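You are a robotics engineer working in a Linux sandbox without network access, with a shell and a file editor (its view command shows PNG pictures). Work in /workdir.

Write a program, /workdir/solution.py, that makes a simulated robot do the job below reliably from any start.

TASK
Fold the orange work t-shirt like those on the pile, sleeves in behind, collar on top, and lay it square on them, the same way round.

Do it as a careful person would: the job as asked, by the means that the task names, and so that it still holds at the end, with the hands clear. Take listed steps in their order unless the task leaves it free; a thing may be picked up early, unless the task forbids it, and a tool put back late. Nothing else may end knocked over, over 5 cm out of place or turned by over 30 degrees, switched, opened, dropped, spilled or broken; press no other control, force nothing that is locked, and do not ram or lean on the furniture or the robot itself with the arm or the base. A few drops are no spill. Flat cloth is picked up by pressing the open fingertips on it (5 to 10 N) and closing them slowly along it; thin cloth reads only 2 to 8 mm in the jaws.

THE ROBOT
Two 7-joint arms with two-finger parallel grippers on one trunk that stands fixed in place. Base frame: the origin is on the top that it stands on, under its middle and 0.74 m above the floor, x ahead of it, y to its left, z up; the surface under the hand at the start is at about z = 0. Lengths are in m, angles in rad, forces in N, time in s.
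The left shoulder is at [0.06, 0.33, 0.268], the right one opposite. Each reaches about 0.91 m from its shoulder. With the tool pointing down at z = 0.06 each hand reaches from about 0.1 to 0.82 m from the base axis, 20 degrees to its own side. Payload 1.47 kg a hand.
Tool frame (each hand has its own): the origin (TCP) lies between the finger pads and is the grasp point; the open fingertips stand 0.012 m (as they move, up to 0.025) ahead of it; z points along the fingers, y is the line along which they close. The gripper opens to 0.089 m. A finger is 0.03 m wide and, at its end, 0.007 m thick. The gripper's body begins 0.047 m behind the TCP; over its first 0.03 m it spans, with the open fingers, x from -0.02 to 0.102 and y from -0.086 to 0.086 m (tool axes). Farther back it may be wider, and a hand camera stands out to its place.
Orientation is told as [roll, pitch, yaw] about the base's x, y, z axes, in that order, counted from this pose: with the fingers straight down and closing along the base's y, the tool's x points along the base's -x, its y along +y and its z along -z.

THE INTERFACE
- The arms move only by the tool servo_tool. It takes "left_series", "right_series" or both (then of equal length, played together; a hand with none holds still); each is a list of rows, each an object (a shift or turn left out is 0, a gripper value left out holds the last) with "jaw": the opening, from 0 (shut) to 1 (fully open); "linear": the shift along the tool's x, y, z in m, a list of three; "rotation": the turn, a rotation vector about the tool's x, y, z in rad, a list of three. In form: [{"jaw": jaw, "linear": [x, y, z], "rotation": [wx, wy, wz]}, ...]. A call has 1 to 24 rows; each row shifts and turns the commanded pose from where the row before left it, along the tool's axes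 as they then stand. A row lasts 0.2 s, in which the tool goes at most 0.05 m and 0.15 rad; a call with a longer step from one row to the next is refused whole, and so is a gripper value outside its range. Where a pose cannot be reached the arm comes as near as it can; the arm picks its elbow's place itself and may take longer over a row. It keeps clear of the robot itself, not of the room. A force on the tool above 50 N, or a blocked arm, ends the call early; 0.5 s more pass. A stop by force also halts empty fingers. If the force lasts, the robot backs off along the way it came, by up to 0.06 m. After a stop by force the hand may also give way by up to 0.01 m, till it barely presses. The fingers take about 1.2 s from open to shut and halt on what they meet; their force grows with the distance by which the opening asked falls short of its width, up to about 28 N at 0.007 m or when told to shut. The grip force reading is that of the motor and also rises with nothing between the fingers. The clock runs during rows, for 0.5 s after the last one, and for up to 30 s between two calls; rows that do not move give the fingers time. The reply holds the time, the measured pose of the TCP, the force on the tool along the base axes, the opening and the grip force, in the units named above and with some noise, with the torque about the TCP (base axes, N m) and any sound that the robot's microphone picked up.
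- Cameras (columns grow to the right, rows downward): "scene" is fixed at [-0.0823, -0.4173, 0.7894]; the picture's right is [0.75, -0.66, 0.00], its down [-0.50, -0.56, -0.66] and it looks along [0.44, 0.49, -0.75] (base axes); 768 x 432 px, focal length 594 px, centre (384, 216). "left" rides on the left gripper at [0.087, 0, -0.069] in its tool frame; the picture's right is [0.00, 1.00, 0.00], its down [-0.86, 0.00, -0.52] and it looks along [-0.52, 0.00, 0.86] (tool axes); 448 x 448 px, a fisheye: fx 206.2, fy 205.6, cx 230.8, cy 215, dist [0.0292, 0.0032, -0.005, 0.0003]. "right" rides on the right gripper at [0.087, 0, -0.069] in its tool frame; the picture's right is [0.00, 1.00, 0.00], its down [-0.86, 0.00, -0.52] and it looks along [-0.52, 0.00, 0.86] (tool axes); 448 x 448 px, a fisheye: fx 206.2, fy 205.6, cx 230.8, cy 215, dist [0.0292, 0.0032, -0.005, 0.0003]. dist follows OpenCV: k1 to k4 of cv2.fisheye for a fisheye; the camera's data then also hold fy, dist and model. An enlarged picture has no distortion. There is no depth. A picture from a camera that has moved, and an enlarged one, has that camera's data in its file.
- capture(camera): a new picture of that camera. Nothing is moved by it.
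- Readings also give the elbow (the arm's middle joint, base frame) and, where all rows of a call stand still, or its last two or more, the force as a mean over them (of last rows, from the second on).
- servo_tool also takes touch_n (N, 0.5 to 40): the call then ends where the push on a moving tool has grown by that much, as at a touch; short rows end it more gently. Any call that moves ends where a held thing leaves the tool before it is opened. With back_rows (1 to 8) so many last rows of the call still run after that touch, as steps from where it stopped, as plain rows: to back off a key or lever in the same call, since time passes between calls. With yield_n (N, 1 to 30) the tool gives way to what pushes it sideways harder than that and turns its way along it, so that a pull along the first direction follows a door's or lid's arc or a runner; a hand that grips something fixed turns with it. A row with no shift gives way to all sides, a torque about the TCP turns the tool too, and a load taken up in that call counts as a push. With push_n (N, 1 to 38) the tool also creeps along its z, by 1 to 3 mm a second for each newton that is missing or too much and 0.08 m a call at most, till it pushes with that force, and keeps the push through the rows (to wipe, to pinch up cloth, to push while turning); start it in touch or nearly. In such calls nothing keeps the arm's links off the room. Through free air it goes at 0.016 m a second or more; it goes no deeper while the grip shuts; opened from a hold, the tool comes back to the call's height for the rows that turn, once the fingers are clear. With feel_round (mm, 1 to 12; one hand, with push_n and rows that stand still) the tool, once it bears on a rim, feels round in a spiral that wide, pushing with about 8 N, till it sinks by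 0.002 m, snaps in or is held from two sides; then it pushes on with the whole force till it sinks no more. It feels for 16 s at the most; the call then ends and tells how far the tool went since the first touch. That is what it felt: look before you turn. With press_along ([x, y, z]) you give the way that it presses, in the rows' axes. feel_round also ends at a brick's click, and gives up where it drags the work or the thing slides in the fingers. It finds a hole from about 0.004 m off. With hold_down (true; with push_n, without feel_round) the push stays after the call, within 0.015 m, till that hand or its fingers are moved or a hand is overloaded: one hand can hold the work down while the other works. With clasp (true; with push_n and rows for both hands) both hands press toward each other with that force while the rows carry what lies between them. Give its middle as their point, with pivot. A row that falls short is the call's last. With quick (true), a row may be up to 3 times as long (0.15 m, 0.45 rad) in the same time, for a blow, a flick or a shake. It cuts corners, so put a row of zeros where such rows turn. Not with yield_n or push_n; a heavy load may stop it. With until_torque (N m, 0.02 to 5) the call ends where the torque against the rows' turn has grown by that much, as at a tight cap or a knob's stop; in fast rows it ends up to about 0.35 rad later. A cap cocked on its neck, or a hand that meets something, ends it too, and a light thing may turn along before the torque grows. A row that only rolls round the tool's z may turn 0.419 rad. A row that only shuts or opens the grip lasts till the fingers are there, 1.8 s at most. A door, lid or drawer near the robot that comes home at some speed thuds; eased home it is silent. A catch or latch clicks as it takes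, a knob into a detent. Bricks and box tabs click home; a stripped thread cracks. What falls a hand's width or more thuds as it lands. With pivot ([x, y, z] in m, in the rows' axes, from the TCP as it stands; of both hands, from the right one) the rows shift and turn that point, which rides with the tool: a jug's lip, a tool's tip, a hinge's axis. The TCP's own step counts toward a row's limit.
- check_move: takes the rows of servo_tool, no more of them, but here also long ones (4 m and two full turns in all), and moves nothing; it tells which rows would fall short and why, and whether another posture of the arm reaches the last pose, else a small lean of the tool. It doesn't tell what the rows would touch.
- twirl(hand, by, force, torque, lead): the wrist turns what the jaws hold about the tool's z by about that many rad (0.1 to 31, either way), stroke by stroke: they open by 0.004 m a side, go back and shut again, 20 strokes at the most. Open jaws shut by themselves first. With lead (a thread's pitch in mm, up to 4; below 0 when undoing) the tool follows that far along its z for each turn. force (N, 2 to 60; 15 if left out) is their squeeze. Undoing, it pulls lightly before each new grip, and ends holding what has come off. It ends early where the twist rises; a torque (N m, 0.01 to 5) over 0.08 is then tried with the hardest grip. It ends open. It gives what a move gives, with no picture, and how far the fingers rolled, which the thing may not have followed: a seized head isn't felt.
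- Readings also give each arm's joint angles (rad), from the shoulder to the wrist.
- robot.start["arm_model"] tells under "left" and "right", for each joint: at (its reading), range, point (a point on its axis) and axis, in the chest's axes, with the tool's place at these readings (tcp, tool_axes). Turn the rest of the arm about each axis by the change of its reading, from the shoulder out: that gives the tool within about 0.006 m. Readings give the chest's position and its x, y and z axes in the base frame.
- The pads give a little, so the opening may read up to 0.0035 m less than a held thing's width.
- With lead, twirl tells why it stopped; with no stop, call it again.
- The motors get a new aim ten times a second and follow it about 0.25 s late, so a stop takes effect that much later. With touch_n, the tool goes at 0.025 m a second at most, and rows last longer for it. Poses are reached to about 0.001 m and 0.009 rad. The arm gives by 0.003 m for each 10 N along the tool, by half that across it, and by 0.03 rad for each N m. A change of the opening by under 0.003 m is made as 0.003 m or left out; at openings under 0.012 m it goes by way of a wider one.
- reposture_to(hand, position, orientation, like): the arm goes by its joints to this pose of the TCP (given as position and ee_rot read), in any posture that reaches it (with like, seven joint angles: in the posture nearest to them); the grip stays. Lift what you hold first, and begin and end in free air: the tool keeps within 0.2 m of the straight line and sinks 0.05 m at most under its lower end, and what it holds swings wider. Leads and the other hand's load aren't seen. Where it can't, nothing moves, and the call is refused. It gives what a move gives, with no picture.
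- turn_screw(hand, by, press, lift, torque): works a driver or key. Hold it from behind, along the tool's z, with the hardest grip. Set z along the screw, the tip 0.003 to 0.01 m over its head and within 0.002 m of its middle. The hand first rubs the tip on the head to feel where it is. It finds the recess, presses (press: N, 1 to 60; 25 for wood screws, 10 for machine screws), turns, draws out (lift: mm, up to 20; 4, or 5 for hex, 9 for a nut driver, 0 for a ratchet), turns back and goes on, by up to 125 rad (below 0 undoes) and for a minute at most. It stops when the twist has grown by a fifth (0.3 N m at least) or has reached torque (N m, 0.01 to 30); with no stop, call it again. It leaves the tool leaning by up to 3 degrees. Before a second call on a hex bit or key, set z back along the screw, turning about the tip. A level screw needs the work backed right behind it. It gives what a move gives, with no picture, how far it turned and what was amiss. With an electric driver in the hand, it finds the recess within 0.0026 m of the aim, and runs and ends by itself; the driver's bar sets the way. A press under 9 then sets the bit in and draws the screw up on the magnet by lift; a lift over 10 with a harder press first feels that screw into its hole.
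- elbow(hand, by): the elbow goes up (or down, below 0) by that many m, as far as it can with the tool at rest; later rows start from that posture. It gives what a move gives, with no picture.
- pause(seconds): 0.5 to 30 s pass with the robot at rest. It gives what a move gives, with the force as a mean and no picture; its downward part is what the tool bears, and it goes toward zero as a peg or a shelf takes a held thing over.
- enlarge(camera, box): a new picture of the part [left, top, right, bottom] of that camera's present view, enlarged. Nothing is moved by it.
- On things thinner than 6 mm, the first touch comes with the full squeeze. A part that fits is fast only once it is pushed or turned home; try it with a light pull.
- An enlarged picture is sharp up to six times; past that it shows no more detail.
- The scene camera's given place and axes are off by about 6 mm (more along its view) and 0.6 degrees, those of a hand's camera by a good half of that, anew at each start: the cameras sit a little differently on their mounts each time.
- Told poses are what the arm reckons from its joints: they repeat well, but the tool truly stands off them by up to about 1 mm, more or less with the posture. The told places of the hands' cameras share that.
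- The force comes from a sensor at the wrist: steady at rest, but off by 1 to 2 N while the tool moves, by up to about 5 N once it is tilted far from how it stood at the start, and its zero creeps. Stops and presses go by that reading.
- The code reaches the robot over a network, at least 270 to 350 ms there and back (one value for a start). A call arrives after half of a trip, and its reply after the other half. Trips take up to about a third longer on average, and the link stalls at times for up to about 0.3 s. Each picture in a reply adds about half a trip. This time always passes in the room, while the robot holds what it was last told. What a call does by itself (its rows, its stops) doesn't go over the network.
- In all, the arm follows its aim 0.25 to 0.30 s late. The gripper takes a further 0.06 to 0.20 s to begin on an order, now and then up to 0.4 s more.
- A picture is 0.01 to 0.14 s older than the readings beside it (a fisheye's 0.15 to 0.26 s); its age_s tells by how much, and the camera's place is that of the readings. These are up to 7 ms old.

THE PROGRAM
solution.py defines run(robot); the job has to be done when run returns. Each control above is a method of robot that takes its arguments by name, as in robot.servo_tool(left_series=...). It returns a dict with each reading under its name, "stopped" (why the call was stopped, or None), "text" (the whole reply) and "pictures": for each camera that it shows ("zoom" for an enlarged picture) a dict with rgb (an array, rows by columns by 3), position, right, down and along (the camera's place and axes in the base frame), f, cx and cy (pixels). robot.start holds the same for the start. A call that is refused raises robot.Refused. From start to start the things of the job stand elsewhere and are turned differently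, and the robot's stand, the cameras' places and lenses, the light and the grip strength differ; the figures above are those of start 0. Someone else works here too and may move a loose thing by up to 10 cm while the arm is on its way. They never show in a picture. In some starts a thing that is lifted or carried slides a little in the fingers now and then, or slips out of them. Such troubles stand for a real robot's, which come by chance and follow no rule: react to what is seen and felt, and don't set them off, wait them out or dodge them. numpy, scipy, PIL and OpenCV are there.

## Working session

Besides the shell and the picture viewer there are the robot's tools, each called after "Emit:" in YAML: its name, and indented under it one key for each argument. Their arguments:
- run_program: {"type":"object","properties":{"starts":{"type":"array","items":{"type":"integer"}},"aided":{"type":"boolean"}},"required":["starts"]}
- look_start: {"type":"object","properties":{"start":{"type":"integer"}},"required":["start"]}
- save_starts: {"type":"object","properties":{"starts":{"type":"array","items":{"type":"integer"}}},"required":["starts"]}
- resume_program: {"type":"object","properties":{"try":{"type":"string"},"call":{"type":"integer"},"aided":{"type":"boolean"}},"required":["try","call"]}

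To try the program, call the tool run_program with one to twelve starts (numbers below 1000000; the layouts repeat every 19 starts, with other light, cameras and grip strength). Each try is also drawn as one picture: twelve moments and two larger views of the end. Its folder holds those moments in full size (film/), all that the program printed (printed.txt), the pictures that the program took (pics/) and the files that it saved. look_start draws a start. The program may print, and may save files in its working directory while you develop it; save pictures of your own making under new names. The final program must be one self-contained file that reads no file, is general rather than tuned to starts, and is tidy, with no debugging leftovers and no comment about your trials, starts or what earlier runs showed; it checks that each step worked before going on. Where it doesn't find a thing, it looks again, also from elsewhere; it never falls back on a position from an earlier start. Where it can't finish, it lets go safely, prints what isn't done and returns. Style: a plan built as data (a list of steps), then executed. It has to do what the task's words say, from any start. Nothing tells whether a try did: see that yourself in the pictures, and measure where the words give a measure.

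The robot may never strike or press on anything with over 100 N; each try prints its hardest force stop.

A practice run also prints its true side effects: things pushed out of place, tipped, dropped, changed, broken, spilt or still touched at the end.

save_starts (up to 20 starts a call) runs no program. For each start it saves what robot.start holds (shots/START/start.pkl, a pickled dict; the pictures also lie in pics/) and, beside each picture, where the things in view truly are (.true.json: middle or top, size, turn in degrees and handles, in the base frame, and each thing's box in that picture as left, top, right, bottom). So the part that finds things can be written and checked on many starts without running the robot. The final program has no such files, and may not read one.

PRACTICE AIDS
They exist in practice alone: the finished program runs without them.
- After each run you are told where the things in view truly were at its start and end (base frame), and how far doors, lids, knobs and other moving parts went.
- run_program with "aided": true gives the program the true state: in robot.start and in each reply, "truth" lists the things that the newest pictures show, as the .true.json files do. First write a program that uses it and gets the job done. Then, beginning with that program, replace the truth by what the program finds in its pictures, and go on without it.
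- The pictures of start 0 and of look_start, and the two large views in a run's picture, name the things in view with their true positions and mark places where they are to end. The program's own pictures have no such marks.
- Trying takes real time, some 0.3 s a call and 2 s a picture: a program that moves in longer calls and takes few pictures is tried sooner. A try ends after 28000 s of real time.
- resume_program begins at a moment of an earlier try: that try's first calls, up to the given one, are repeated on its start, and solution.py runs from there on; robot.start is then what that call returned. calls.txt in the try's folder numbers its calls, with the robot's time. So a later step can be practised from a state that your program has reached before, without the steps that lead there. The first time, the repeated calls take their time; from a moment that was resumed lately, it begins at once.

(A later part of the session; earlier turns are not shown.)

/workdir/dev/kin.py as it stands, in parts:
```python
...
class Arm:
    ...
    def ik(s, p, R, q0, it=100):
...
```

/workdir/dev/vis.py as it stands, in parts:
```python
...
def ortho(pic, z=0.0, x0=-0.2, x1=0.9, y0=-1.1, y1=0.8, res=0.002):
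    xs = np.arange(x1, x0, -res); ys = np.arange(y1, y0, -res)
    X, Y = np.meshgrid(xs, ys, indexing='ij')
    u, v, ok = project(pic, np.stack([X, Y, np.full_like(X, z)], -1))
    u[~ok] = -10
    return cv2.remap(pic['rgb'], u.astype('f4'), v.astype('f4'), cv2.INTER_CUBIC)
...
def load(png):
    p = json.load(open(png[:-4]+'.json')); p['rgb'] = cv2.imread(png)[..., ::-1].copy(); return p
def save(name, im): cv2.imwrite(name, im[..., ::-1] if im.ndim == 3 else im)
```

```bash
cd /workdir; ls runs; for d in $(ls -d runs/* | tail -4); do cat $d/printed.txt; done
```

```text
002_start1
003_start0
004_start16
005_start12
005_start17
005_start3
005_start7
begin 602.0101923942566
 t=5.4 None
    left [0.42, 0.0002, 0.4204] [0.0, 0.002, 2.998] F [0.0, 0.2, 0.4] w 0.0889 0.0 q [0.754, 0.091, -0.012, 1.379, 0.0, 1.67, 0.597]
    right [0.38, -0.5996, 0.3795] [-0.002, 0.002, 3.142] F [-0.1, -0.6, -0.4] w 0.0889 0.1 q [-0.442, -0.194, -0.227, 1.808, -0.042, 1.524, -0.661]
end 613.8531494140625
begin 601.3324933052063
 t=5.4 None
    left [0.4197, 0.0002, 0.4201] [-0.001, 0.001, 3.005] F [0.0, -0.3, 0.1] w 0.0887 0.1 q [0.63, 0.093, 0.124, 1.377, -0.012, 1.672, 0.614]
    right [0.3803, -0.6006, 0.3807] [0.0, -0.003, -3.138] F [-0.1, -0.1, -0.1] w 0.0887 0.1 q [-0.738, -0.183, 0.033, 1.798, 0.003, 1.529, -0.709]
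end 613.6774611473083
begin 601.1578526496887
 t=5.3 None
    left [0.4198, 0.0006, 0.4204] [0.002, 0.002, 3.004] F [-0.3, -0.4, 0.4] w 0.0888 0.1 q [0.792, 0.089, -0.056, 1.381, 0.007, 1.669, 0.6]
    right [0.3804, -0.6, 0.3801] [-0.004, 0.004, -3.138] F [0.1, 0.1, 0.0] w 0.0888 0.0 q [-0.801, -0.188, 0.086, 1.806, 0.021, 1.524, -0.721]
end 613.9545121192932
begin 600.1483330726624
 t=5.4 None
    left [0.4203, -0.0, 0.419] [0.0, 0.002, 2.998] F [0.2, 0.0, 0.0] w 0.0888 0.1 q [0.74, 0.091, 0.003, 1.382, -0.002, 1.667, 0.599]
    right [0.3805, -0.5999, 0.3799] [-0.004, -0.004, 3.138] F [-0.3, 0.7, -0.2] w 0.0888 0.0 q [-0.641, -0.183, -0.052, 1.801, -0.009, 1.527, -0.688]
end 612.372311592102
```

```bash
cd /workdir; cat > tmp/a.py <<'EOF'
import sys; sys.path.insert(0,'dev')
from vis import *
rows=[]
for s in (3,7,12,17):
    d=f'runs/005_start{s}/pics/'
    rows.append(np.hstack([load(d+n+'.png')['rgb'] for n in ('002_left','003_right','004_zoom','005_zoom')]))
save('tmp/o.jpg',np.vstack(rows))
EOF
python3 tmp/a.py; cat runs/005_start3/pics/00[245]*.json
```

```text
{"position": [0.4657, -0.5997, 0.4489], "right": [0.0021, -1.0, -0.0019], "down": [-0.8568, -0.0028, 0.5156], "along": [-0.5156, 0.0005, -0.8568], "f": 206.2, "cx": 230.8, "cy": 215.0, "fy": 205.6, "dist": [0.0292, 0.0032, -0.005, 0.0003], "model": "fisheye", "age_s": 0.201}{"position": [0.5051, -0.0116, 0.49], "right": [-0.1395, -0.9903, 0.0023], "down": [-0.8473, 0.1206, 0.5173], "along": [-0.5125, 0.0701, -0.8558], "f": 234.4, "cx": 121.5, "cy": 297.0, "age_s": 0.199}Traceback (most recent call last):
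  File "/workdir/tmp/a.py", line 6, in <module>
    rows.append(np.hstack([load(d+n+'.png')['rgb'] for n in ('002_left','003_right','004_zoom','005_zoom')]))
                           ~~~~^^^^^^^^^^^^
  File "/workdir/dev/vis.py", line 35, in load
    p = json.load(open(png[:-4]+'.json')); p['rgb'] = cv2.imread(png)[..., ::-1].copy(); return p
                  ~~~~^^^^^^^^^^^^^^^^^^
FileNotFoundError: [Errno 2] No such file or directory: 'runs/005_start3/pics/002_left.json'
```

View /workdir/tmp/o.jpg

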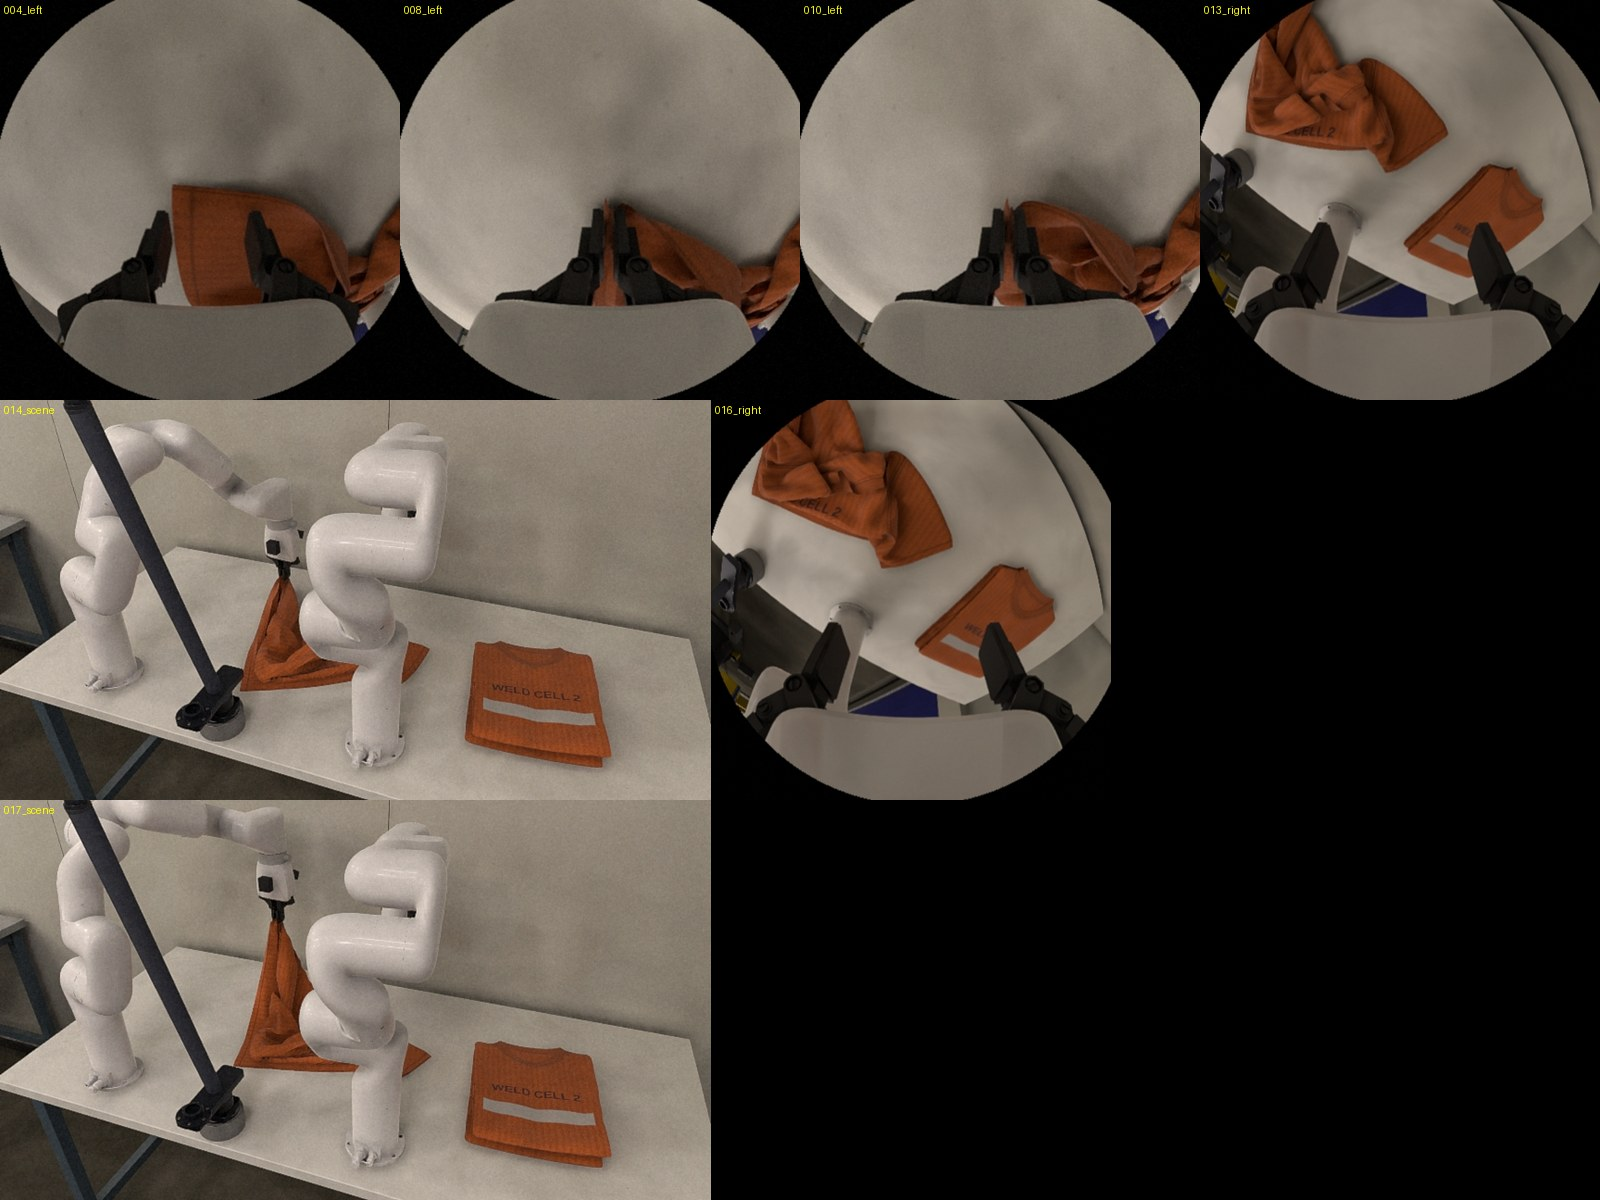

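```bash
cd /workdir; cat > tmp/a.py <<'EOF'
import sys; sys.path.insert(0,'dev')
from vis import *
import glob
rows=[]
for s in (3,7,12):
    fs=sorted(glob.glob(f'runs/005_start{s}/pics/*.png'))[3:]
    rows.append(np.hstack([load(n)['rgb'] for n in fs]))
print(fs)
save('tmp/o.jpg',np.vstack(rows))
EOF
python3 tmp/a.py
```

```text
['runs/005_start12/pics/003_left.png', 'runs/005_start12/pics/004_right.png', 'runs/005_start12/pics/005_zoom.png', 'runs/005_start12/pics/006_zoom.png']
```

View /workdir/tmp/o.jpg

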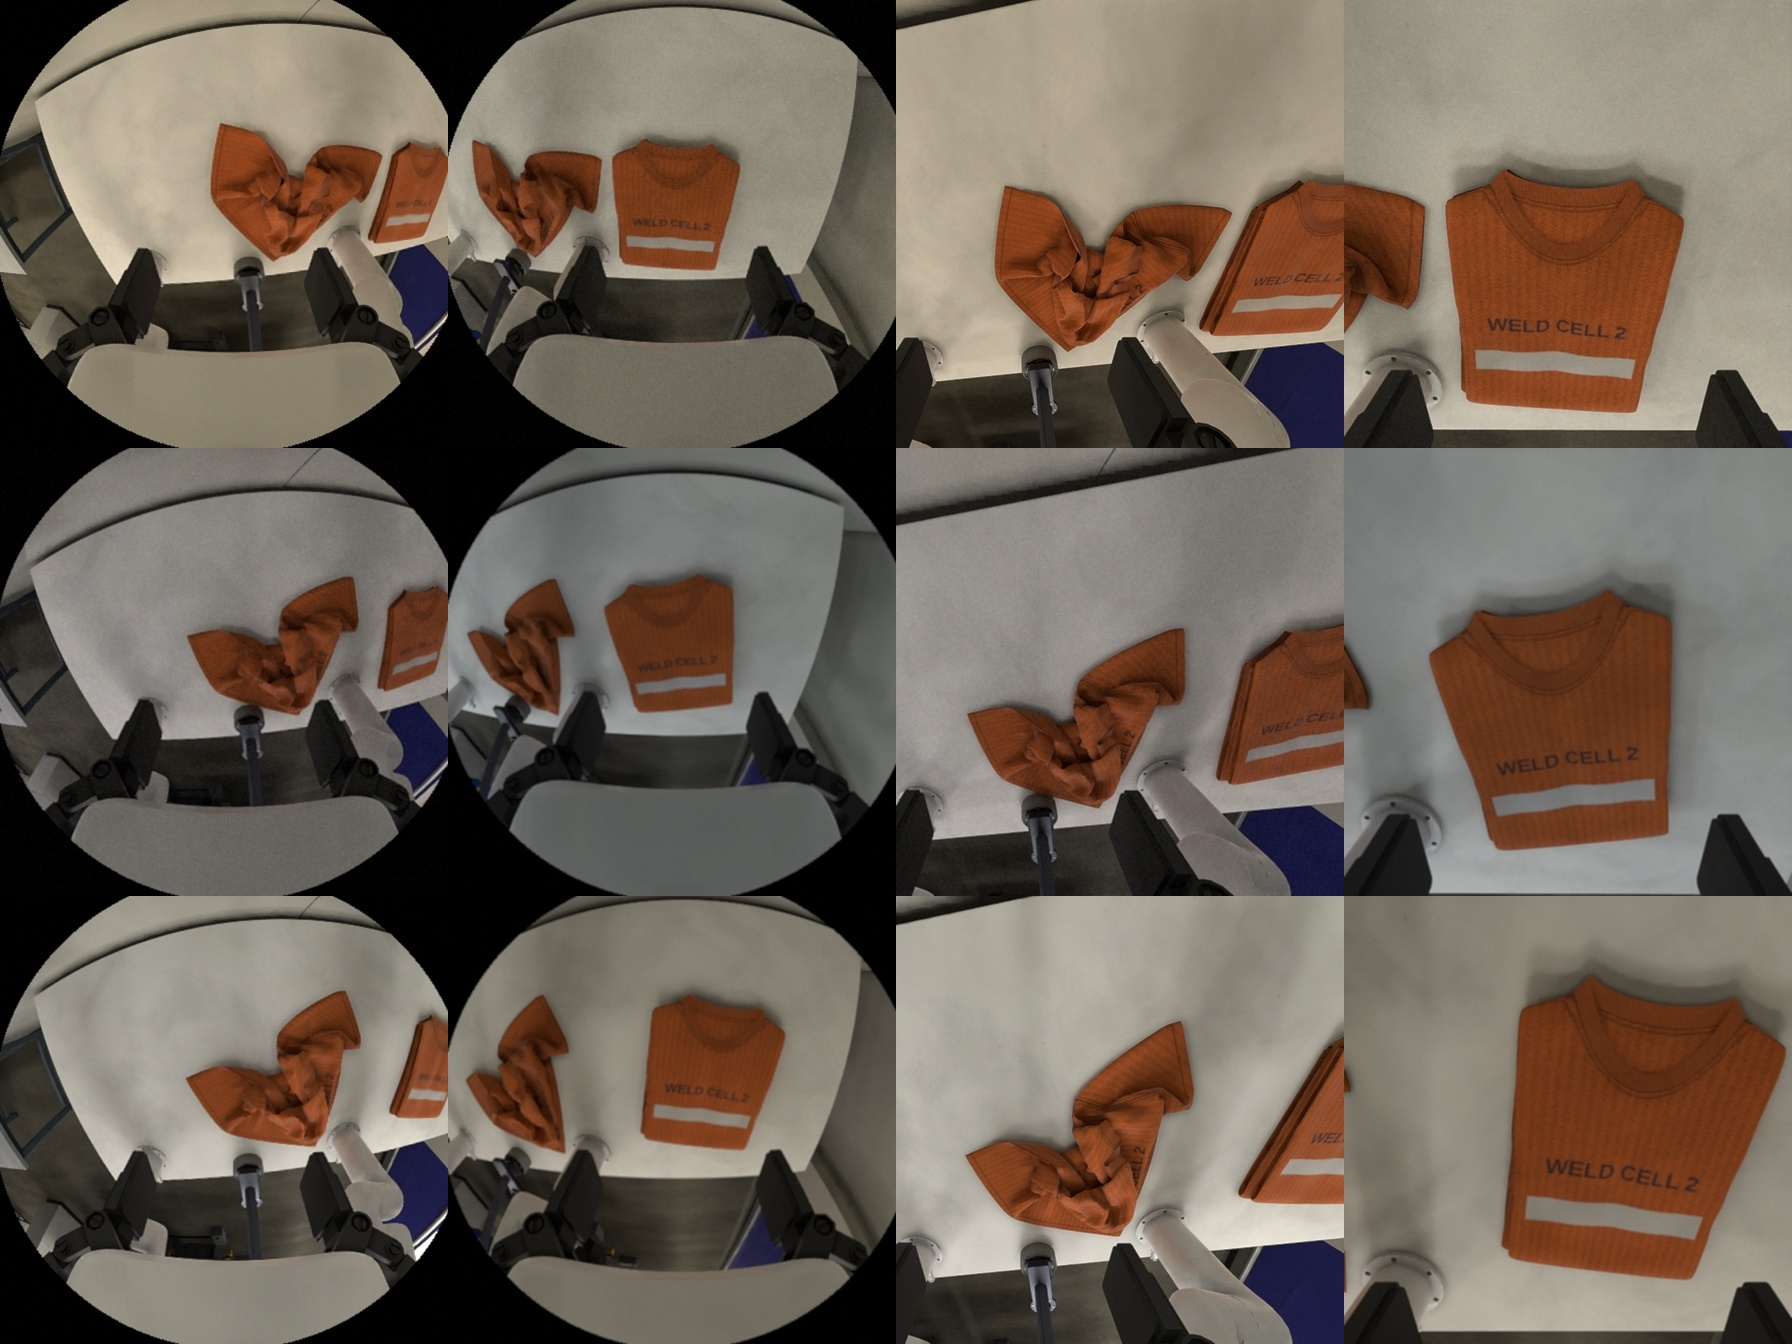

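```bash
cd /workdir; cat > dev/lib1.py <<'EOF'
import time, pickle
import numpy as np, cv2
from scipy.spatial.transform import Rotation as Rot
from scipy import ndimage

DOWN = np.diag([-1.0, 1.0, -1.0])
HANDS = ("left", "right")
FULL = 0.0887
PI = np.pi

def rot(yaw=0.0, lean=(0.0, 0.0)):
    """tool pointing down, turned by yaw; its fingers then swung toward the horizontal vector lean by its length (rad)"""
    return Rot.from_rotvec([lean[1], -lean[0], 0.0]).as_matrix() @ Rot.from_euler("z", yaw).as_matrix() @ DOWN
def unit(v):
    v = np.asarray(v, float); return v / (np.linalg.norm(v) + 1e-12)
def ang(v): return float(np.arctan2(v[1], v[0]))
def vec(a): return np.array([np.cos(a), np.sin(a)])
def perp(v): return np.array([-v[1], v[0]])
def cross(a, b): return a[..., 0] * b[..., 1] - a[..., 1] * b[..., 0]
def at(xy, z): return np.array([xy[0], xy[1], z], float)
def tip(w):
    s = (w / 2 - 0.009) / 0.055
    return 0.025 - 0.055 * (1 - np.sqrt(1 - s * s))

def project(pic, P):
    d = P - np.asarray(pic["position"])
    x, y, z = d @ np.asarray(pic["right"]), d @ np.asarray(pic["down"]), d @ np.asarray(pic["along"])
    fy = pic.get("fy", pic["f"])
    if pic.get("model") == "fisheye":
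        r = np.hypot(x, y) + 1e-12
        t = np.arctan2(r, z); k = pic["dist"]
        td = t * (1 + k[0] * t**2 + k[1] * t**4 + k[2] * t**6 + k[3] * t**8)
        return pic["cx"] + pic["f"] * td * x / r, pic["cy"] + fy * td * y / r, t < 1.1
    zz = np.maximum(z, 1e-6)
    return pic["cx"] + pic["f"] * x / zz, pic["cy"] + fy * y / zz, z > 0

RES, X1, Y1, NX, NY = 0.002, 0.76, 0.8, 450, 950
def cell_xy(rc):
    rc = np.asarray(rc, float); return np.stack([X1 - rc[..., 0] * RES, Y1 - rc[..., 1] * RES], -1)
def xy_px(xy):
    xy = np.asarray(xy, float); return np.stack([(Y1 - xy[..., 1]) / RES, (X1 - xy[..., 0]) / RES], -1)
GRID = cell_xy(np.stack(np.mgrid[:NX, :NY], -1))
def top_view(pic, z=0.003):
    u, v, ok = project(pic, np.dstack([GRID, np.full((NX, NY), z)]))
    u[~ok] = -10
    return cv2.remap(pic["rgb"], u.astype("f4"), v.astype("f4"), cv2.INTER_CUBIC)
def orange(rgb):
    f = cv2.GaussianBlur(rgb.astype("f4"), (0, 0), 0.8)
    s = f.sum(2)
    c = (f[..., 0] - f[..., 2]) / (s + 15)
    plain = (s > 200) & (c < 0.2)
    base = np.median(c[plain]) if plain.any() else 0.03
    return (c > base + 0.17) & (f[..., 0] > 1.25 * f[..., 1])
def blobs(mask, least=0.01):
    lab, n = ndimage.label(ndimage.binary_fill_holes(cv2.morphologyEx(mask.astype("u1"), cv2.MORPH_OPEN, np.ones((3, 3), "u1"))))
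    return [lab == i for i in range(1, n + 1) if (lab == i).sum() * RES**2 > least]
def outline(mask):
    cs, _ = cv2.findContours(mask.astype("u1"), cv2.RETR_EXTERNAL, cv2.CHAIN_APPROX_NONE)
    P = cell_xy(max(cs, key=len)[:, 0, ::-1])
    if cross(P, np.roll(P, -1, 0)).sum() < 0: P = P[::-1]
    P = ndimage.gaussian_filter1d(P, 1.0, axis=0, mode="wrap")
    P = np.vstack([P, P[:1]])
    s = np.r_[0, np.cumsum(np.linalg.norm(np.diff(P, axis=0), axis=1))]
    t = np.arange(0, s[-1], RES)
    return np.stack([np.interp(t, s, P[:, k]) for k in (0, 1)], 1)
def fit_line(P):
    c = P.mean(0); d = np.linalg.svd(P - c)[2][0]
    return c, d * np.sign(d @ (P[-1] - P[0]))
def corners(P, arm=0.04, least=0.9):
    k = int(arm / RES); n = len(P)
    a, b = P - np.roll(P, k, 0), np.roll(P, -k, 0) - P
    turn = np.arctan2(cross(a, b), (a * b).sum(1))
    out = []
    for i in np.flatnonzero((turn > least) & (turn == ndimage.maximum_filter1d(turn, 2 * k + 1, mode="wrap"))):
        (c1, d1), (c2, d2) = (fit_line(P[(i + s * np.arange(4, k + 8)) % n]) for s in (-1, 1))
        p = c1 + d1 * cross(c2 - c1, d2) / (cross(d1, d2) + 1e-9)
        if np.linalg.norm(p - P[i]) > 0.015: p = P[i]
        out.append(dict(i=i, p=p, back=d1, fwd=d2, angle=float(np.arccos(np.clip(d1 @ d2, -1, 1)))))
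    return out

class Arms:
    def __init__(self, robot):
        self.robot = robot
        self.last = robot.start
        self.cmd = {}
        self.t = time.time()
        self.sync()
    def sync(self, hands=HANDS):
        for h in hands:
            self.cmd[h] = (self.pos(h), Rot.from_euler("xyz", self.last[h + "_ee_rot"]).as_matrix() @ DOWN)
    def pos(self, h): return np.array(self.last[h + "_position"], float)
    def width(self, h): return self.last[h + "_width"]
    def show(self, tag=""):
        r = self.last
        print("==", tag, "t=%.1f" % r["time"], "real %.0f" % (time.time() - self.t), r["stopped"] or "")
        for h in HANDS:
            print("   ", h[0], r[h + "_position"], "err %.3f" % np.linalg.norm(self.pos(h) - self.cmd[h][0]), "F", r[h + "_force"], "w", r[h + "_width"], r[h + "_grip_force"], "q", np.round(r[h + "_joint angles"], 2).tolist())
    def rows(self, h, poses):
        p, R = self.cmd[h]
        out = []
        for q, Q, jaw in poses:
            row = {"linear": [float(v) for v in R.T @ (q - p)], "rotation": [float(v) for v in Rot.from_matrix(R.T @ Q).as_rotvec()]}
            if jaw is not None: row["jaw"] = float(np.clip(jaw / FULL, 0, 1))
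            out.append(row); p, R = q, Q
        return out
    def plan(self, ways, step=0.045, turn=0.145):
        cur = {h: self.cmd[h] for h in ways}
        out = {h: [] for h in ways}
        for k in range(max(map(len, ways.values()))):
            seg, n = {}, 1
            for h in ways:
                w = (tuple(ways[h][k]) if k < len(ways[h]) else (None,)) + (None, None)
                p, R = cur[h]
                q = p if w[0] is None else np.array(w[0], float)
                Q = R if w[1] is None else w[1]
                v = Rot.from_matrix(R.T @ Q).as_rotvec()
                seg[h] = (p, R, q, v, w[2]); cur[h] = (q, Q)
                n = max(n, int(np.ceil(np.linalg.norm(q - p) / step - 1e-6)), int(np.ceil(np.linalg.norm(v) / turn - 1e-6)))
            for h, (p, R, q, v, jaw) in seg.items():
                for i in range(1, n + 1):
                    out[h].append((p + (q - p) * i / n, R @ Rot.from_rotvec(v * i / n).as_matrix(), jaw))
        return out
    def play(self, poses, **kw):
        n = len(next(iter(poses.values())))
        calls = -(-n // 24); size = -(-n // calls)
        for a in range(0, n, size):
            part = {h: poses[h][a:a + size] for h in poses}
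            self.last = self.robot.servo_tool(**{h + "_series": self.rows(h, part[h]) for h in part}, **kw)
            for h in part: self.cmd[h] = part[h][-1][:2]
            if "short" in self.last["text"] or "sound" in self.last["text"]: print("NOTE", [l for l in self.last["text"].split("\n") if "short" in l or "sound" in l])
            if self.last["stopped"]:
                print("STOPPED", self.last["stopped"]); self.sync(part)
                break
            for h in part:
                if np.linalg.norm(self.pos(h) - self.cmd[h][0]) > 0.01:
                    print("OFF", h, self.pos(h), self.cmd[h][0].round(3))
        return self.last
    def go(self, step=0.045, turn=0.145, opts={}, **ways):
        ways = {h: w if isinstance(w, list) else [w] for h, w in ways.items()}
        return self.play(self.plan(ways, step, turn), **opts)
    def look(self, cam):
        r = self.robot.capture(camera=cam)
        for t in r.get("truth", []):
            if "own_corners" in t:
                self.truth = t; print("    TRUTH", t["own_corners"], t["neck"], t["lies_open"], t["top_z"])
        return r["pictures"][cam]
    def pinch(self, spots, gap=0.05, floor=0.0, n=6):
        """spots: hand -> xy; the hands stand just above them"""
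        poses = {}
        for h, xy in spots.items():
            R = self.cmd[h][1]
            poses[h] = [(at(xy, floor + tip(gap) + dz), R, gap) for dz in (0.006, 0.002, 0.0)]
        self.play(poses); self.show("pressed")
        for h, xy in spots.items():
            R = self.cmd[h][1]
            ws = np.linspace(gap, 0, n + 1)
            poses[h] = [(at(xy, floor + tip(ws[max(i - 1, 0)]) + 0.0002 * (i % 2)), R, ws[i]) for i in range(1, n + 1)] + [(at(xy, floor + tip(0) + 0.0004 * i), R, 0.0) for i in (1, 2)]
        self.play(poses); self.show("pinched")
EOF
cat > tmp/a.py <<'EOF'
import sys; sys.path.insert(0,'dev')
from vis import load, save
from lib1 import *
import glob
rows=[]
for s in (3,7,12,17):
    pic=load(f'runs/005_start{s}/pics/003_left.png')
    im=top_view(pic); m=orange(im); im=im.copy()
    for b in blobs(m):
        P=outline(b); cv2.polylines(im,[np.round(xy_px(P)).astype('i4')],True,(0,255,0),1)
        for c in corners(P):
            print(s,c['i']*RES,c['p'].round(3),np.degrees(c['angle']).round())
            for d in ('back','fwd'): cv2.line(im,tuple(xy_px(c['p']).round().astype(int)),tuple(xy_px(c['p']+0.05*c[d]).round().astype(int)),(0,0,255),1)
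    rows.append(im)
save('tmp/o.jpg',np.vstack([np.hstack(rows[:2]),np.hstack(rows[2:])]))
EOF
python3 tmp/a.py
```

```text
3 0.0 [0.459 0.018] 90.0
3 0.486 [ 0.024 -0.082] 103.0
3 0.862 [ 0.206 -0.375] 90.0
3 1.012 [ 0.351 -0.421] 92.0
3 0.366 [ 0.056 -0.429] 117.0
3 0.7000000000000001 [ 0.003 -0.753] 94.0
3 0.784 [ 0.077 -0.757] 82.0
3 1.354 [ 0.108 -0.757] 84.0
7 0.526 [0.313 0.13 ] 88.0
7 1.016 [-0.018 -0.162] 109.0
7 1.3880000000000001 [ 0.275 -0.337] 85.0
7 1.542 [ 0.429 -0.309] 90.0
7 0.868 [ 0.054 -0.796] 95.0
7 0.934 [ 0.118 -0.789] 92.0
7 1.492 [ 0.158 -0.782] 85.0
7 1.734 [ 0.384 -0.745] 125.0
12 0.54 [0.329 0.131] 87.0
12 1.03 [ 0.046 -0.215] 103.0
12 1.4040000000000001 [ 0.366 -0.339] 83.0
12 1.554 [ 0.513 -0.287] 93.0
12 0.398 [ 0.138 -0.497] 112.0
12 0.724 [ 0.071 -0.817] 98.0
12 0.794 [ 0.139 -0.829] 88.0
12 1.362 [ 0.164 -0.839] 31.0
12 1.6620000000000001 [ 0.44  -0.727] 119.0
17 0.244 [ 0.338 -0.483] 124.0
17 0.834 [ 0.129 -0.863] 82.0
17 0.904 [ 0.19  -0.828] 98.0
17 1.362 [ 0.228 -0.807] 85.0
17 1.602 [ 0.453 -0.723] 114.0
17 0.0 [0.429 0.065] 88.0
17 0.486 [ 0.025 -0.115] 105.0
17 0.858 [ 0.258 -0.369] 88.0
17 1.006 [ 0.408 -0.387] 92.0
```

View /workdir/tmp/o.jpg

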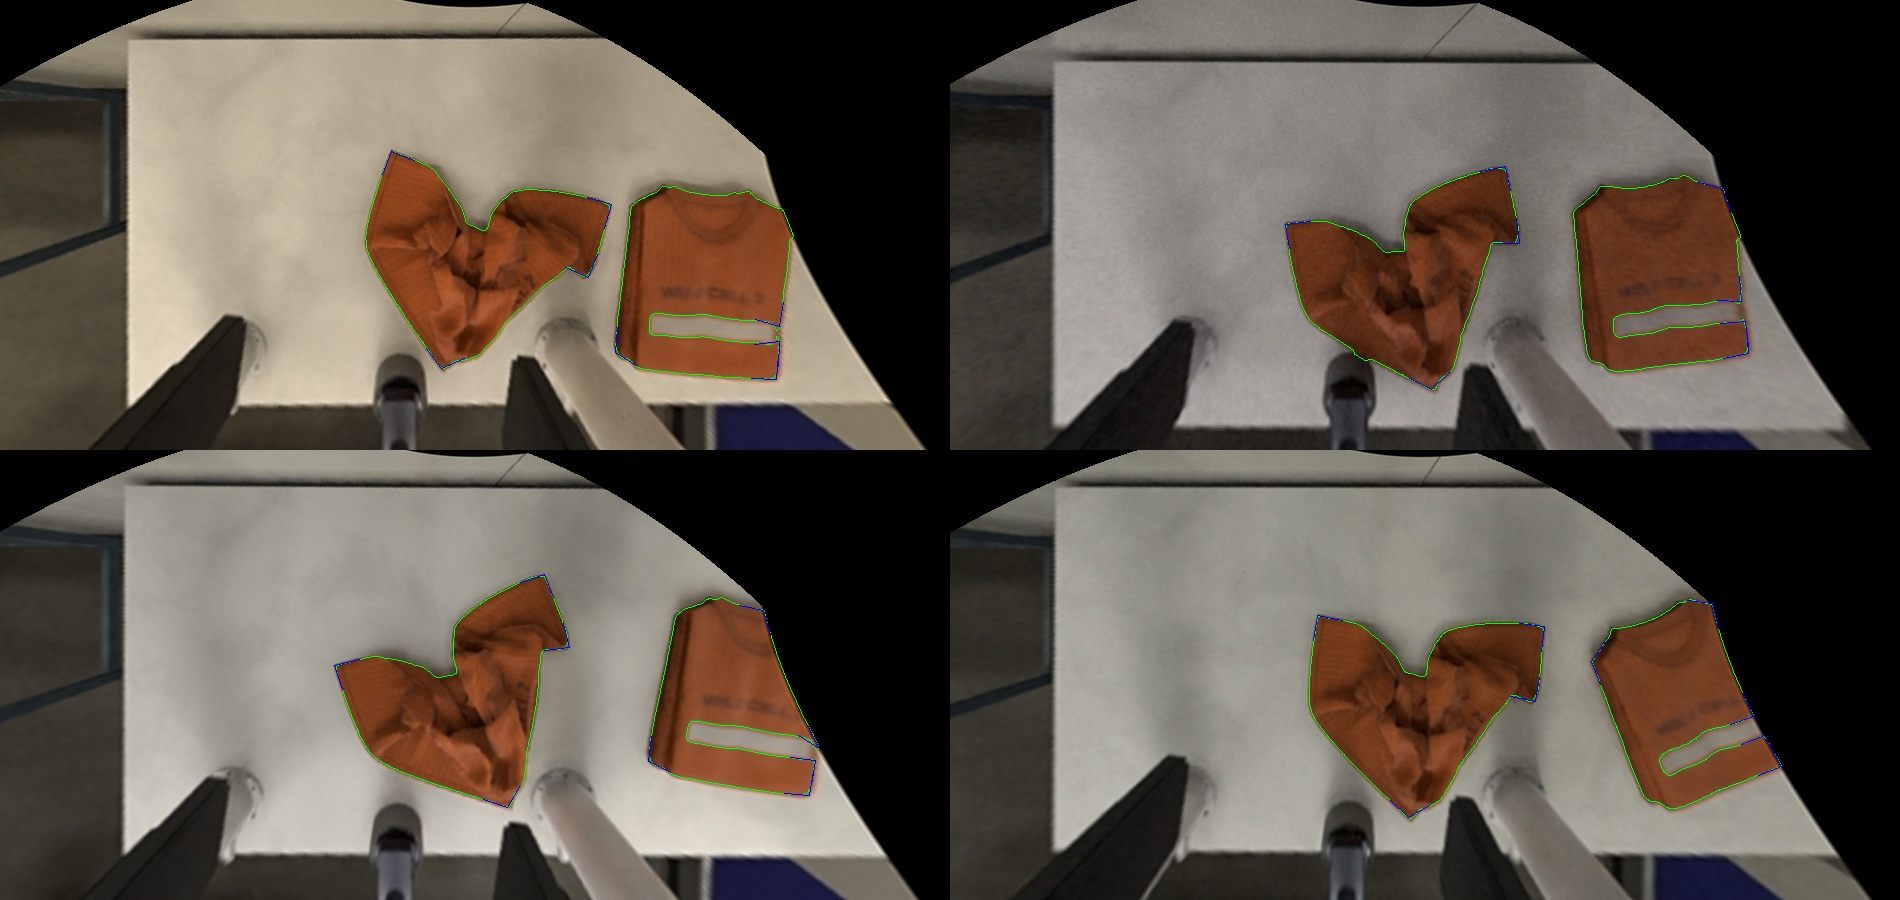

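```bash
cd /workdir; cat > tmp/a.py <<'EOF'
import sys; sys.path.insert(0,'dev')
from vis import *
for i in range(19):
    s=pickle.load(open(f'shots/{i}/start.pkl','rb'))
    out=[]
    for c in ('left','right'):
        y=s[c+'_position'][1]
        im=ortho(s['pictures'][c],x0=0.55,x1=0.8,y0=y-0.08,y1=y+0.08,res=0.001).astype(float).mean((1,2))
        g=np.diff(cv2.GaussianBlur(im[:,None],(1,0),sigmaX=0,sigmaY=2)[:,0]); out.append(round(0.8-0.001*(g.argmax()+0.5),3))
    im=ortho(s['pictures']['left'],x0=0.55,x1=0.6,y0=0.3,y1=0.8,res=0.001).astype(float).mean((0,2))
    g=np.diff(cv2.GaussianBlur(im[:,None],(1,0),sigmaX=0,sigmaY=2)[:,0]); g[im[:-1]<25]=0
    print(i,out,round(0.8-0.001*g.argmax(),3), s['pictures']['scene']['f'], s['pictures']['left']['f'])
EOF
python3 tmp/a.py
```

```text
0 [np.float64(0.682), np.float64(0.676)] 0.649 593.5 206.2
1 [np.float64(0.676), np.float64(0.676)] 0.557 593.5 206.2
2 [np.float64(0.682), np.float64(0.682)] 0.56 593.5 206.2
3 [np.float64(0.678), np.float64(0.673)] 0.546 593.5 206.2
4 [np.float64(0.679), np.float64(0.686)] 0.537 593.5 206.2
5 [np.float64(0.678), np.float64(0.68)] 0.536 593.5 206.2
6 [np.float64(0.68), np.float64(0.688)] 0.544 593.5 206.2
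7 [np.float64(0.626), np.float64(0.626)] 0.596 593.5 206.2
8 [np.float64(0.688), np.float64(0.68)] 0.545 593.5 206.2
9 [np.float64(0.632), np.float64(0.63)] 0.557 593.5 206.2
10 [np.float64(0.684), np.float64(0.676)] 0.607 593.5 206.2
11 [np.float64(0.674), np.float64(0.684)] 0.541 593.5 206.2
12 [np.float64(0.688), np.float64(0.688)] 0.549 593.5 206.2
13 [np.float64(0.675), np.float64(0.686)] 0.538 593.5 206.2
14 [np.float64(0.682), np.float64(0.677)] 0.551 593.5 206.2
15 [np.float64(0.675), np.float64(0.679)] 0.56 593.5 206.2
16 [np.float64(0.68), np.float64(0.68)] 0.595 593.5 206.2
17 [np.float64(0.675), np.float64(0.682)] 0.602 593.5 206.2
18 [np.float64(0.631), np.float64(0.626)] 0.599 593.5 206.2
```

Emit:
save_starts:
  starts: [35,54,73,92,111,130,149,168,187,206,225]

```text
shots/35: start.pkl, pics/000_scene.true.json, pics/000_right.true.json, pics/000_left.true.json
shots/54: start.pkl, pics/000_scene.true.json, pics/000_right.true.json, pics/000_left.true.json
shots/73: start.pkl, pics/000_scene.true.json, pics/000_right.true.json, pics/000_left.true.json
shots/92: start.pkl, pics/000_scene.true.json, pics/000_right.true.json, pics/000_left.true.json
shots/111: start.pkl, pics/000_scene.true.json, pics/000_right.true.json, pics/000_left.true.json
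shots/130: start.pkl, pics/000_scene.true.json, pics/000_right.true.json, pics/000_left.true.json
shots/149: start.pkl, pics/000_scene.true.json, pics/000_right.true.json, pics/000_left.true.json
shots/168: start.pkl, pics/000_scene.true.json, pics/000_right.true.json, pics/000_left.true.json
shots/187: start.pkl, pics/000_scene.true.json, pics/000_right.true.json, pics/000_left.true.json
shots/206: start.pkl, pics/000_scene.true.json, pics/000_right.true.json, pics/000_left.true.json
shots/225: start.pkl, pics/000_scene.true.json, pics/000_right.true.json, pics/000_left.true.json
```

```bash
cd /workdir; python3 -c "
import pickle,json
for i in (16,35, 54, 73, 92, 111, 130, 149, 168, 187, 206, 225):
    s=pickle.load(open(f'shots/{i}/start.pkl','rb')); t=json.load(open(f'shots/{i}/pics/000_left.true.json'))
    print(i,s['left_position'],s['right_position'],s['pictures']['scene']['position'],s['pictures']['scene']['f'],t['things'][0]['own_corners'][:2])
"
```

```text
16 [0.3906, -0.0294, 0.309] [0.3908, -0.5282, 0.3549] [-0.6886 -0.5628  0.8684] 593.5 [[0.438, 0.095, 0.002], [0.021, -0.096, 0.002]]
35 [0.4574, -0.0717, 0.2261] [0.3825, -0.4305, 0.3548] [ 0.2015 -0.7665  0.7456] 593.5 [[0.438, 0.095, 0.002], [0.021, -0.096, 0.002]]
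54 [0.4628, -0.0147, 0.3027] [0.3716, -0.4287, 0.3521] [0.4223 0.3935 0.6405] 593.5 [[0.438, 0.095, 0.002], [0.021, -0.096, 0.002]]
73 [0.4628, -0.0105, 0.3532] [0.4194, -0.4551, 0.3068] [ 0.2276 -0.897   0.6374] 593.5 [[0.438, 0.095, 0.002], [0.021, -0.096, 0.002]]
92 [0.4628, -0.0151, 0.3556] [0.3913, -0.5076, 0.282] [ 0.329  -0.8245  0.7616] 593.5 [[0.438, 0.095, 0.002], [0.021, -0.096, 0.002]]
111 [0.4621, -0.024, 0.2573] [0.3306, -0.4206, 0.2611] [0.4489 0.4162 0.5957] 593.5 [[0.438, 0.095, 0.002], [0.021, -0.096, 0.002]]
130 [0.3898, -0.0361, 0.2783] [0.4056, -0.4964, 0.2746] [0.1493 0.2152 0.8222] 593.5 [[0.438, 0.095, 0.002], [0.021, -0.096, 0.002]]
149 [0.3885, -0.0528, 0.3067] [0.3066, -0.4437, 0.2594] [0.4935 0.3416 0.605 ] 593.5 [[0.438, 0.095, 0.002], [0.021, -0.096, 0.002]]
168 [0.4612, -0.0421, 0.2263] [0.4341, -0.4516, 0.3492] [0.1885 0.2312 0.8305] 593.5 [[0.438, 0.095, 0.002], [0.021, -0.096, 0.002]]
187 [0.3911, -0.0303, 0.2785] [0.3812, -0.4297, 0.3239] [0.5483 0.3194 0.5938] 593.5 [[0.438, 0.095, 0.002], [0.021, -0.096, 0.002]]
206 [0.4577, -0.0669, 0.2563] [0.3909, -0.4682, 0.3429] [0.1347 0.2474 0.812 ] 580.1 [[0.438, 0.095, 0.002], [0.021, -0.096, 0.002]]
225 [0.4627, -0.0109, 0.3505] [0.3517, -0.4861, 0.2785] [0.1244 0.3047 0.7764] 593.5 [[0.438, 0.095, 0.002], [0.021, -0.096, 0.002]]
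```

```bash
cd /workdir; cat > tmp/a.py <<'EOF'
import sys; sys.path.insert(0,'dev')
from kin import Arm
from lib1 import *
np.set_printoptions(precision=2, suppress=True, linewidth=200)
for h,y,q0 in (('left',0.235,[0.3,0,0,1.6,0,1.4,-1.5]),('right',-0.235,[0.3,0,0,1.6,0,1.4,-1.5])):
  a=Arm(h)
  for x in (0.3,0.42,0.55):
    for top in (1.2,1.57,1.9):
      q=np.array(q0)
      for z in np.arange(0.3,1.15,0.02):
        l=top*min(1,(z-0.3)/0.45)
        qq,e=a.ik(np.array([x,y,z]),rot(1.5*PI,(l,0)),q)
        if e>0.002: break
        q=qq
      print(h,x,top,'zmax %.2f'%(z-0.02),q)
EOF
python3 tmp/a.py
```

```text
left 0.3 1.2 zmax 0.54 [ 2.9  -1.17 -0.1   1.86 -1.32  2.89 -3.05]
left 0.3 1.57 zmax 0.52 [ 2.93 -1.25 -0.09  2.06 -1.38  2.92 -3.05]
left 0.3 1.9 zmax 0.50 [ 2.92 -1.31 -0.09  2.2  -1.39  2.9  -3.05]
left 0.42 1.2 zmax 0.28 [ 0.3  0.   0.   1.6  0.   1.4 -1.5]
left 0.42 1.57 zmax 0.28 [ 0.3  0.   0.   1.6  0.   1.4 -1.5]
left 0.42 1.9 zmax 0.28 [ 0.3  0.   0.   1.6  0.   1.4 -1.5]
left 0.55 1.2 zmax 0.28 [ 0.3  0.   0.   1.6  0.   1.4 -1.5]
left 0.55 1.57 zmax 0.28 [ 0.3  0.   0.   1.6  0.   1.4 -1.5]
left 0.55 1.9 zmax 0.28 [ 0.3  0.   0.   1.6  0.   1.4 -1.5]
right 0.3 1.2 zmax 0.88 [ 0.05 -0.38  0.33  0.78 -0.28  1.59 -1.32]
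right 0.3 1.57 zmax 0.98 [-0.04 -0.32  0.38  0.68 -0.34  1.25 -1.34]
right 0.3 1.9 zmax 1.06 [-0.17 -0.19  0.53  0.53 -0.46  0.94 -1.31]
right 0.42 1.2 zmax 0.88 [ 0.13 -0.1   0.35  0.6  -0.43  1.49 -1.32]
right 0.42 1.57 zmax 0.96 [ 0.04 -0.21  0.28  0.84 -0.38  0.99 -1.3 ]
right 0.42 1.9 zmax 1.04 [-0.08 -0.03  0.47  0.6  -0.57  0.73 -1.24]
right 0.55 1.2 zmax 0.84 [ 0.24  0.05  0.09  0.71 -0.33  1.22 -1.33]
right 0.55 1.57 zmax 0.94 [ 0.29  0.23  0.06  0.39 -0.41  0.98 -1.35]
right 0.55 1.9 zmax 0.98 [-0.25  0.08  0.54  0.81 -0.66  0.43 -1.09]
```

```bash
cd /workdir; cat > dev/e2.py <<'EOF'
def near_yaw(y, centre):
    return centre + (y - centre + PI / 2) % PI - PI / 2
def shirt_outline(pic, z=0.003):
    bs = blobs(orange(top_view(pic, z)))
    return outline(max(bs, key=lambda b: GRID[b][:, 1].max()))
def corner_near(pic, p):
    return min(corners(shirt_outline(pic)), key=lambda c: np.linalg.norm(c["p"] - np.asarray(p)[:2]))
def survey(A):
    s = 1 if A.last["right_joint angles"][6] > 0 else -1
    A.go(left=[((0.40, 0.0, 0.38), rot(1.5)), ((0.40, 0.0, 0.42), rot(3.0))],
         right=[((0.38, -0.5, 0.38), rot(s * 1.5)), ((0.38, -0.55, 0.38), rot(PI))])
def take_hem(A):
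    pic = A.look("left")
    a = corner_near(pic, A.truth["own_corners"][0])
    g = a["p"] + 0.025 * a["back"] + 0.02 * a["fwd"]
    yaw = ang(a["fwd"]) % (2 * PI)
    A.go(left=[(at(g, 0.12), rot(yaw), 0.05), (at(g, 0.045),)], right=[((0.36, -0.3, 0.36), rot(PI + 0.6))])
    A.pinch({"left": g})
    A.go(step=0.035, left=[(at(g, 0.08),), ((0.52, 0.06, 0.15), rot(yaw + 0.2)), ((0.53, 0.05, 0.33), rot(3.5))]); A.show("pulled")
    pic = A.look("right"); A.look("scene")
    b = corner_near(pic, A.truth["own_corners"][1]); print(b)
    g = b["p"] + 0.025 * b["fwd"] + 0.02 * b["back"]
    g = b["p"] + 0.025 * b["back"] + 0.02 * b["fwd"]
    yaw = (ang(b["back"]) + PI) % (2 * PI)
    A.go(right=[(at(g + [0, -0.03], 0.2), rot(yaw), 0.05), (at(g, 0.08),)]); A.show("over B")
    b = corner_near(A.look("right"), b["p"]); print(b)
    g = b["p"] + 0.025 * b["back"] + 0.02 * b["fwd"]
    A.go(right=[(at(g, 0.045),)])
    A.pinch({"right": g})
    return g
def both(c, yaw, z, half, lean):
    """left and right poses on a line through c; yaw = 0 has the line along y"""
    d = vec(yaw + PI / 2)
    R = rot(1.5 * PI + yaw, lean * vec(yaw))
    return (at(np.array(c) + half * d, z), R), (at(np.array(c) - half * d, z), R)
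def go2(A, stations, **kw):
    ps = [both(*s) for s in stations]
    return A.go(left=[p[0] for p in ps], right=[p[1] for p in ps], **kw)
def run(robot):
    A = Arms(robot)
    var = {0.3906: 0, 0.4629: 1, 0.4623: 2}.get(robot.start["left_position"][0], 0)
    print("variant", var)
    survey(A)
    g = take_hem(A)
    A.go(right=[(at(g, 0.1),)])
    go2(A, [((0.40, -0.02), -0.9, 0.33, 0.2, 0), ((0.40, 0), -0.3, 0.45, 0.215, 0.3), ((0.40, 0), 0, 0.65, 0.215, 1.0), ((0.40, 0), 0, 0.9, 0.22, 1.5)])
    A.show("hung"); A.look("scene"); A.look("left"); A.look("right")
    if var != 1:
        rows = {h: [] for h in HANDS}
        for dx in (0.1, 0.1, -0.1, -0.1, 0.1, 0.1, -0.1, -0.1, 0.0, 0.0):
            for h in HANDS: rows[h].append((A.cmd[h][0] + [dx * 0.6, 0, 0], A.cmd[h][1], None))
        A.play(rows, quick=True); A.show("shaken"); A.look("scene"); A.look("scene"); A.look("left")
    go2(A, [((0.40, 0), 0, 0.9, 0.23, 1.5)]); A.show("stretched"); A.look("scene")
    if var == 0:
        go2(A, [((0.22, 0), 0, 0.84, 0.225, 1.3), ((0.22, 0), 0, 0.72, 0.225, 1.1), ((0.56, 0), 0, 0.35, 0.225, 0.3)])
        A.show("laid"); A.look("scene"); A.look("left"); A.look("right")
        go2(A, [((0.56, 0), 0, 0.2, 0.225, 0.0), ((0.45, 0), 0, 0.12, 0.225, 0.0), ((0.38, 0), 0, 0.04, 0.225, 0.0)])
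    else:
        go2(A, [((0.54, 0), 0, 0.86, 0.225, 1.4), ((0.54, 0), 0, 0.72, 0.225, 1.1), ((0.25, 0), 0, 0.35, 0.225, 0.0)])
        A.show("laid"); A.look("scene"); A.look("left"); A.look("right")
        go2(A, [((0.22, 0), 0, 0.2, 0.225, 0.0), ((0.28, 0), 0, 0.12, 0.225, 0.0), ((0.36, 0), 0, 0.04, 0.225, 0.0)])
    A.show("down"); A.look("scene")
    A.go(left=[(None, None, 0.05)], right=[(None, None, 0.05)])
    A.go(left=[(at(A.cmd["left"][0], 0.15),), ((0.42, 0.15, 0.42), rot(PI), FULL)], right=[(at(A.cmd["right"][0], 0.15),), ((0.42, -0.2, 0.42), rot(PI), FULL)])
    A.show("end"); A.look("scene"); A.look("left"); A.look("right")
    robot.pause(seconds=3); A.show("paused")
EOF
cat dev/lib1.py dev/e2.py > solution.py
```

```text
(no output)
```

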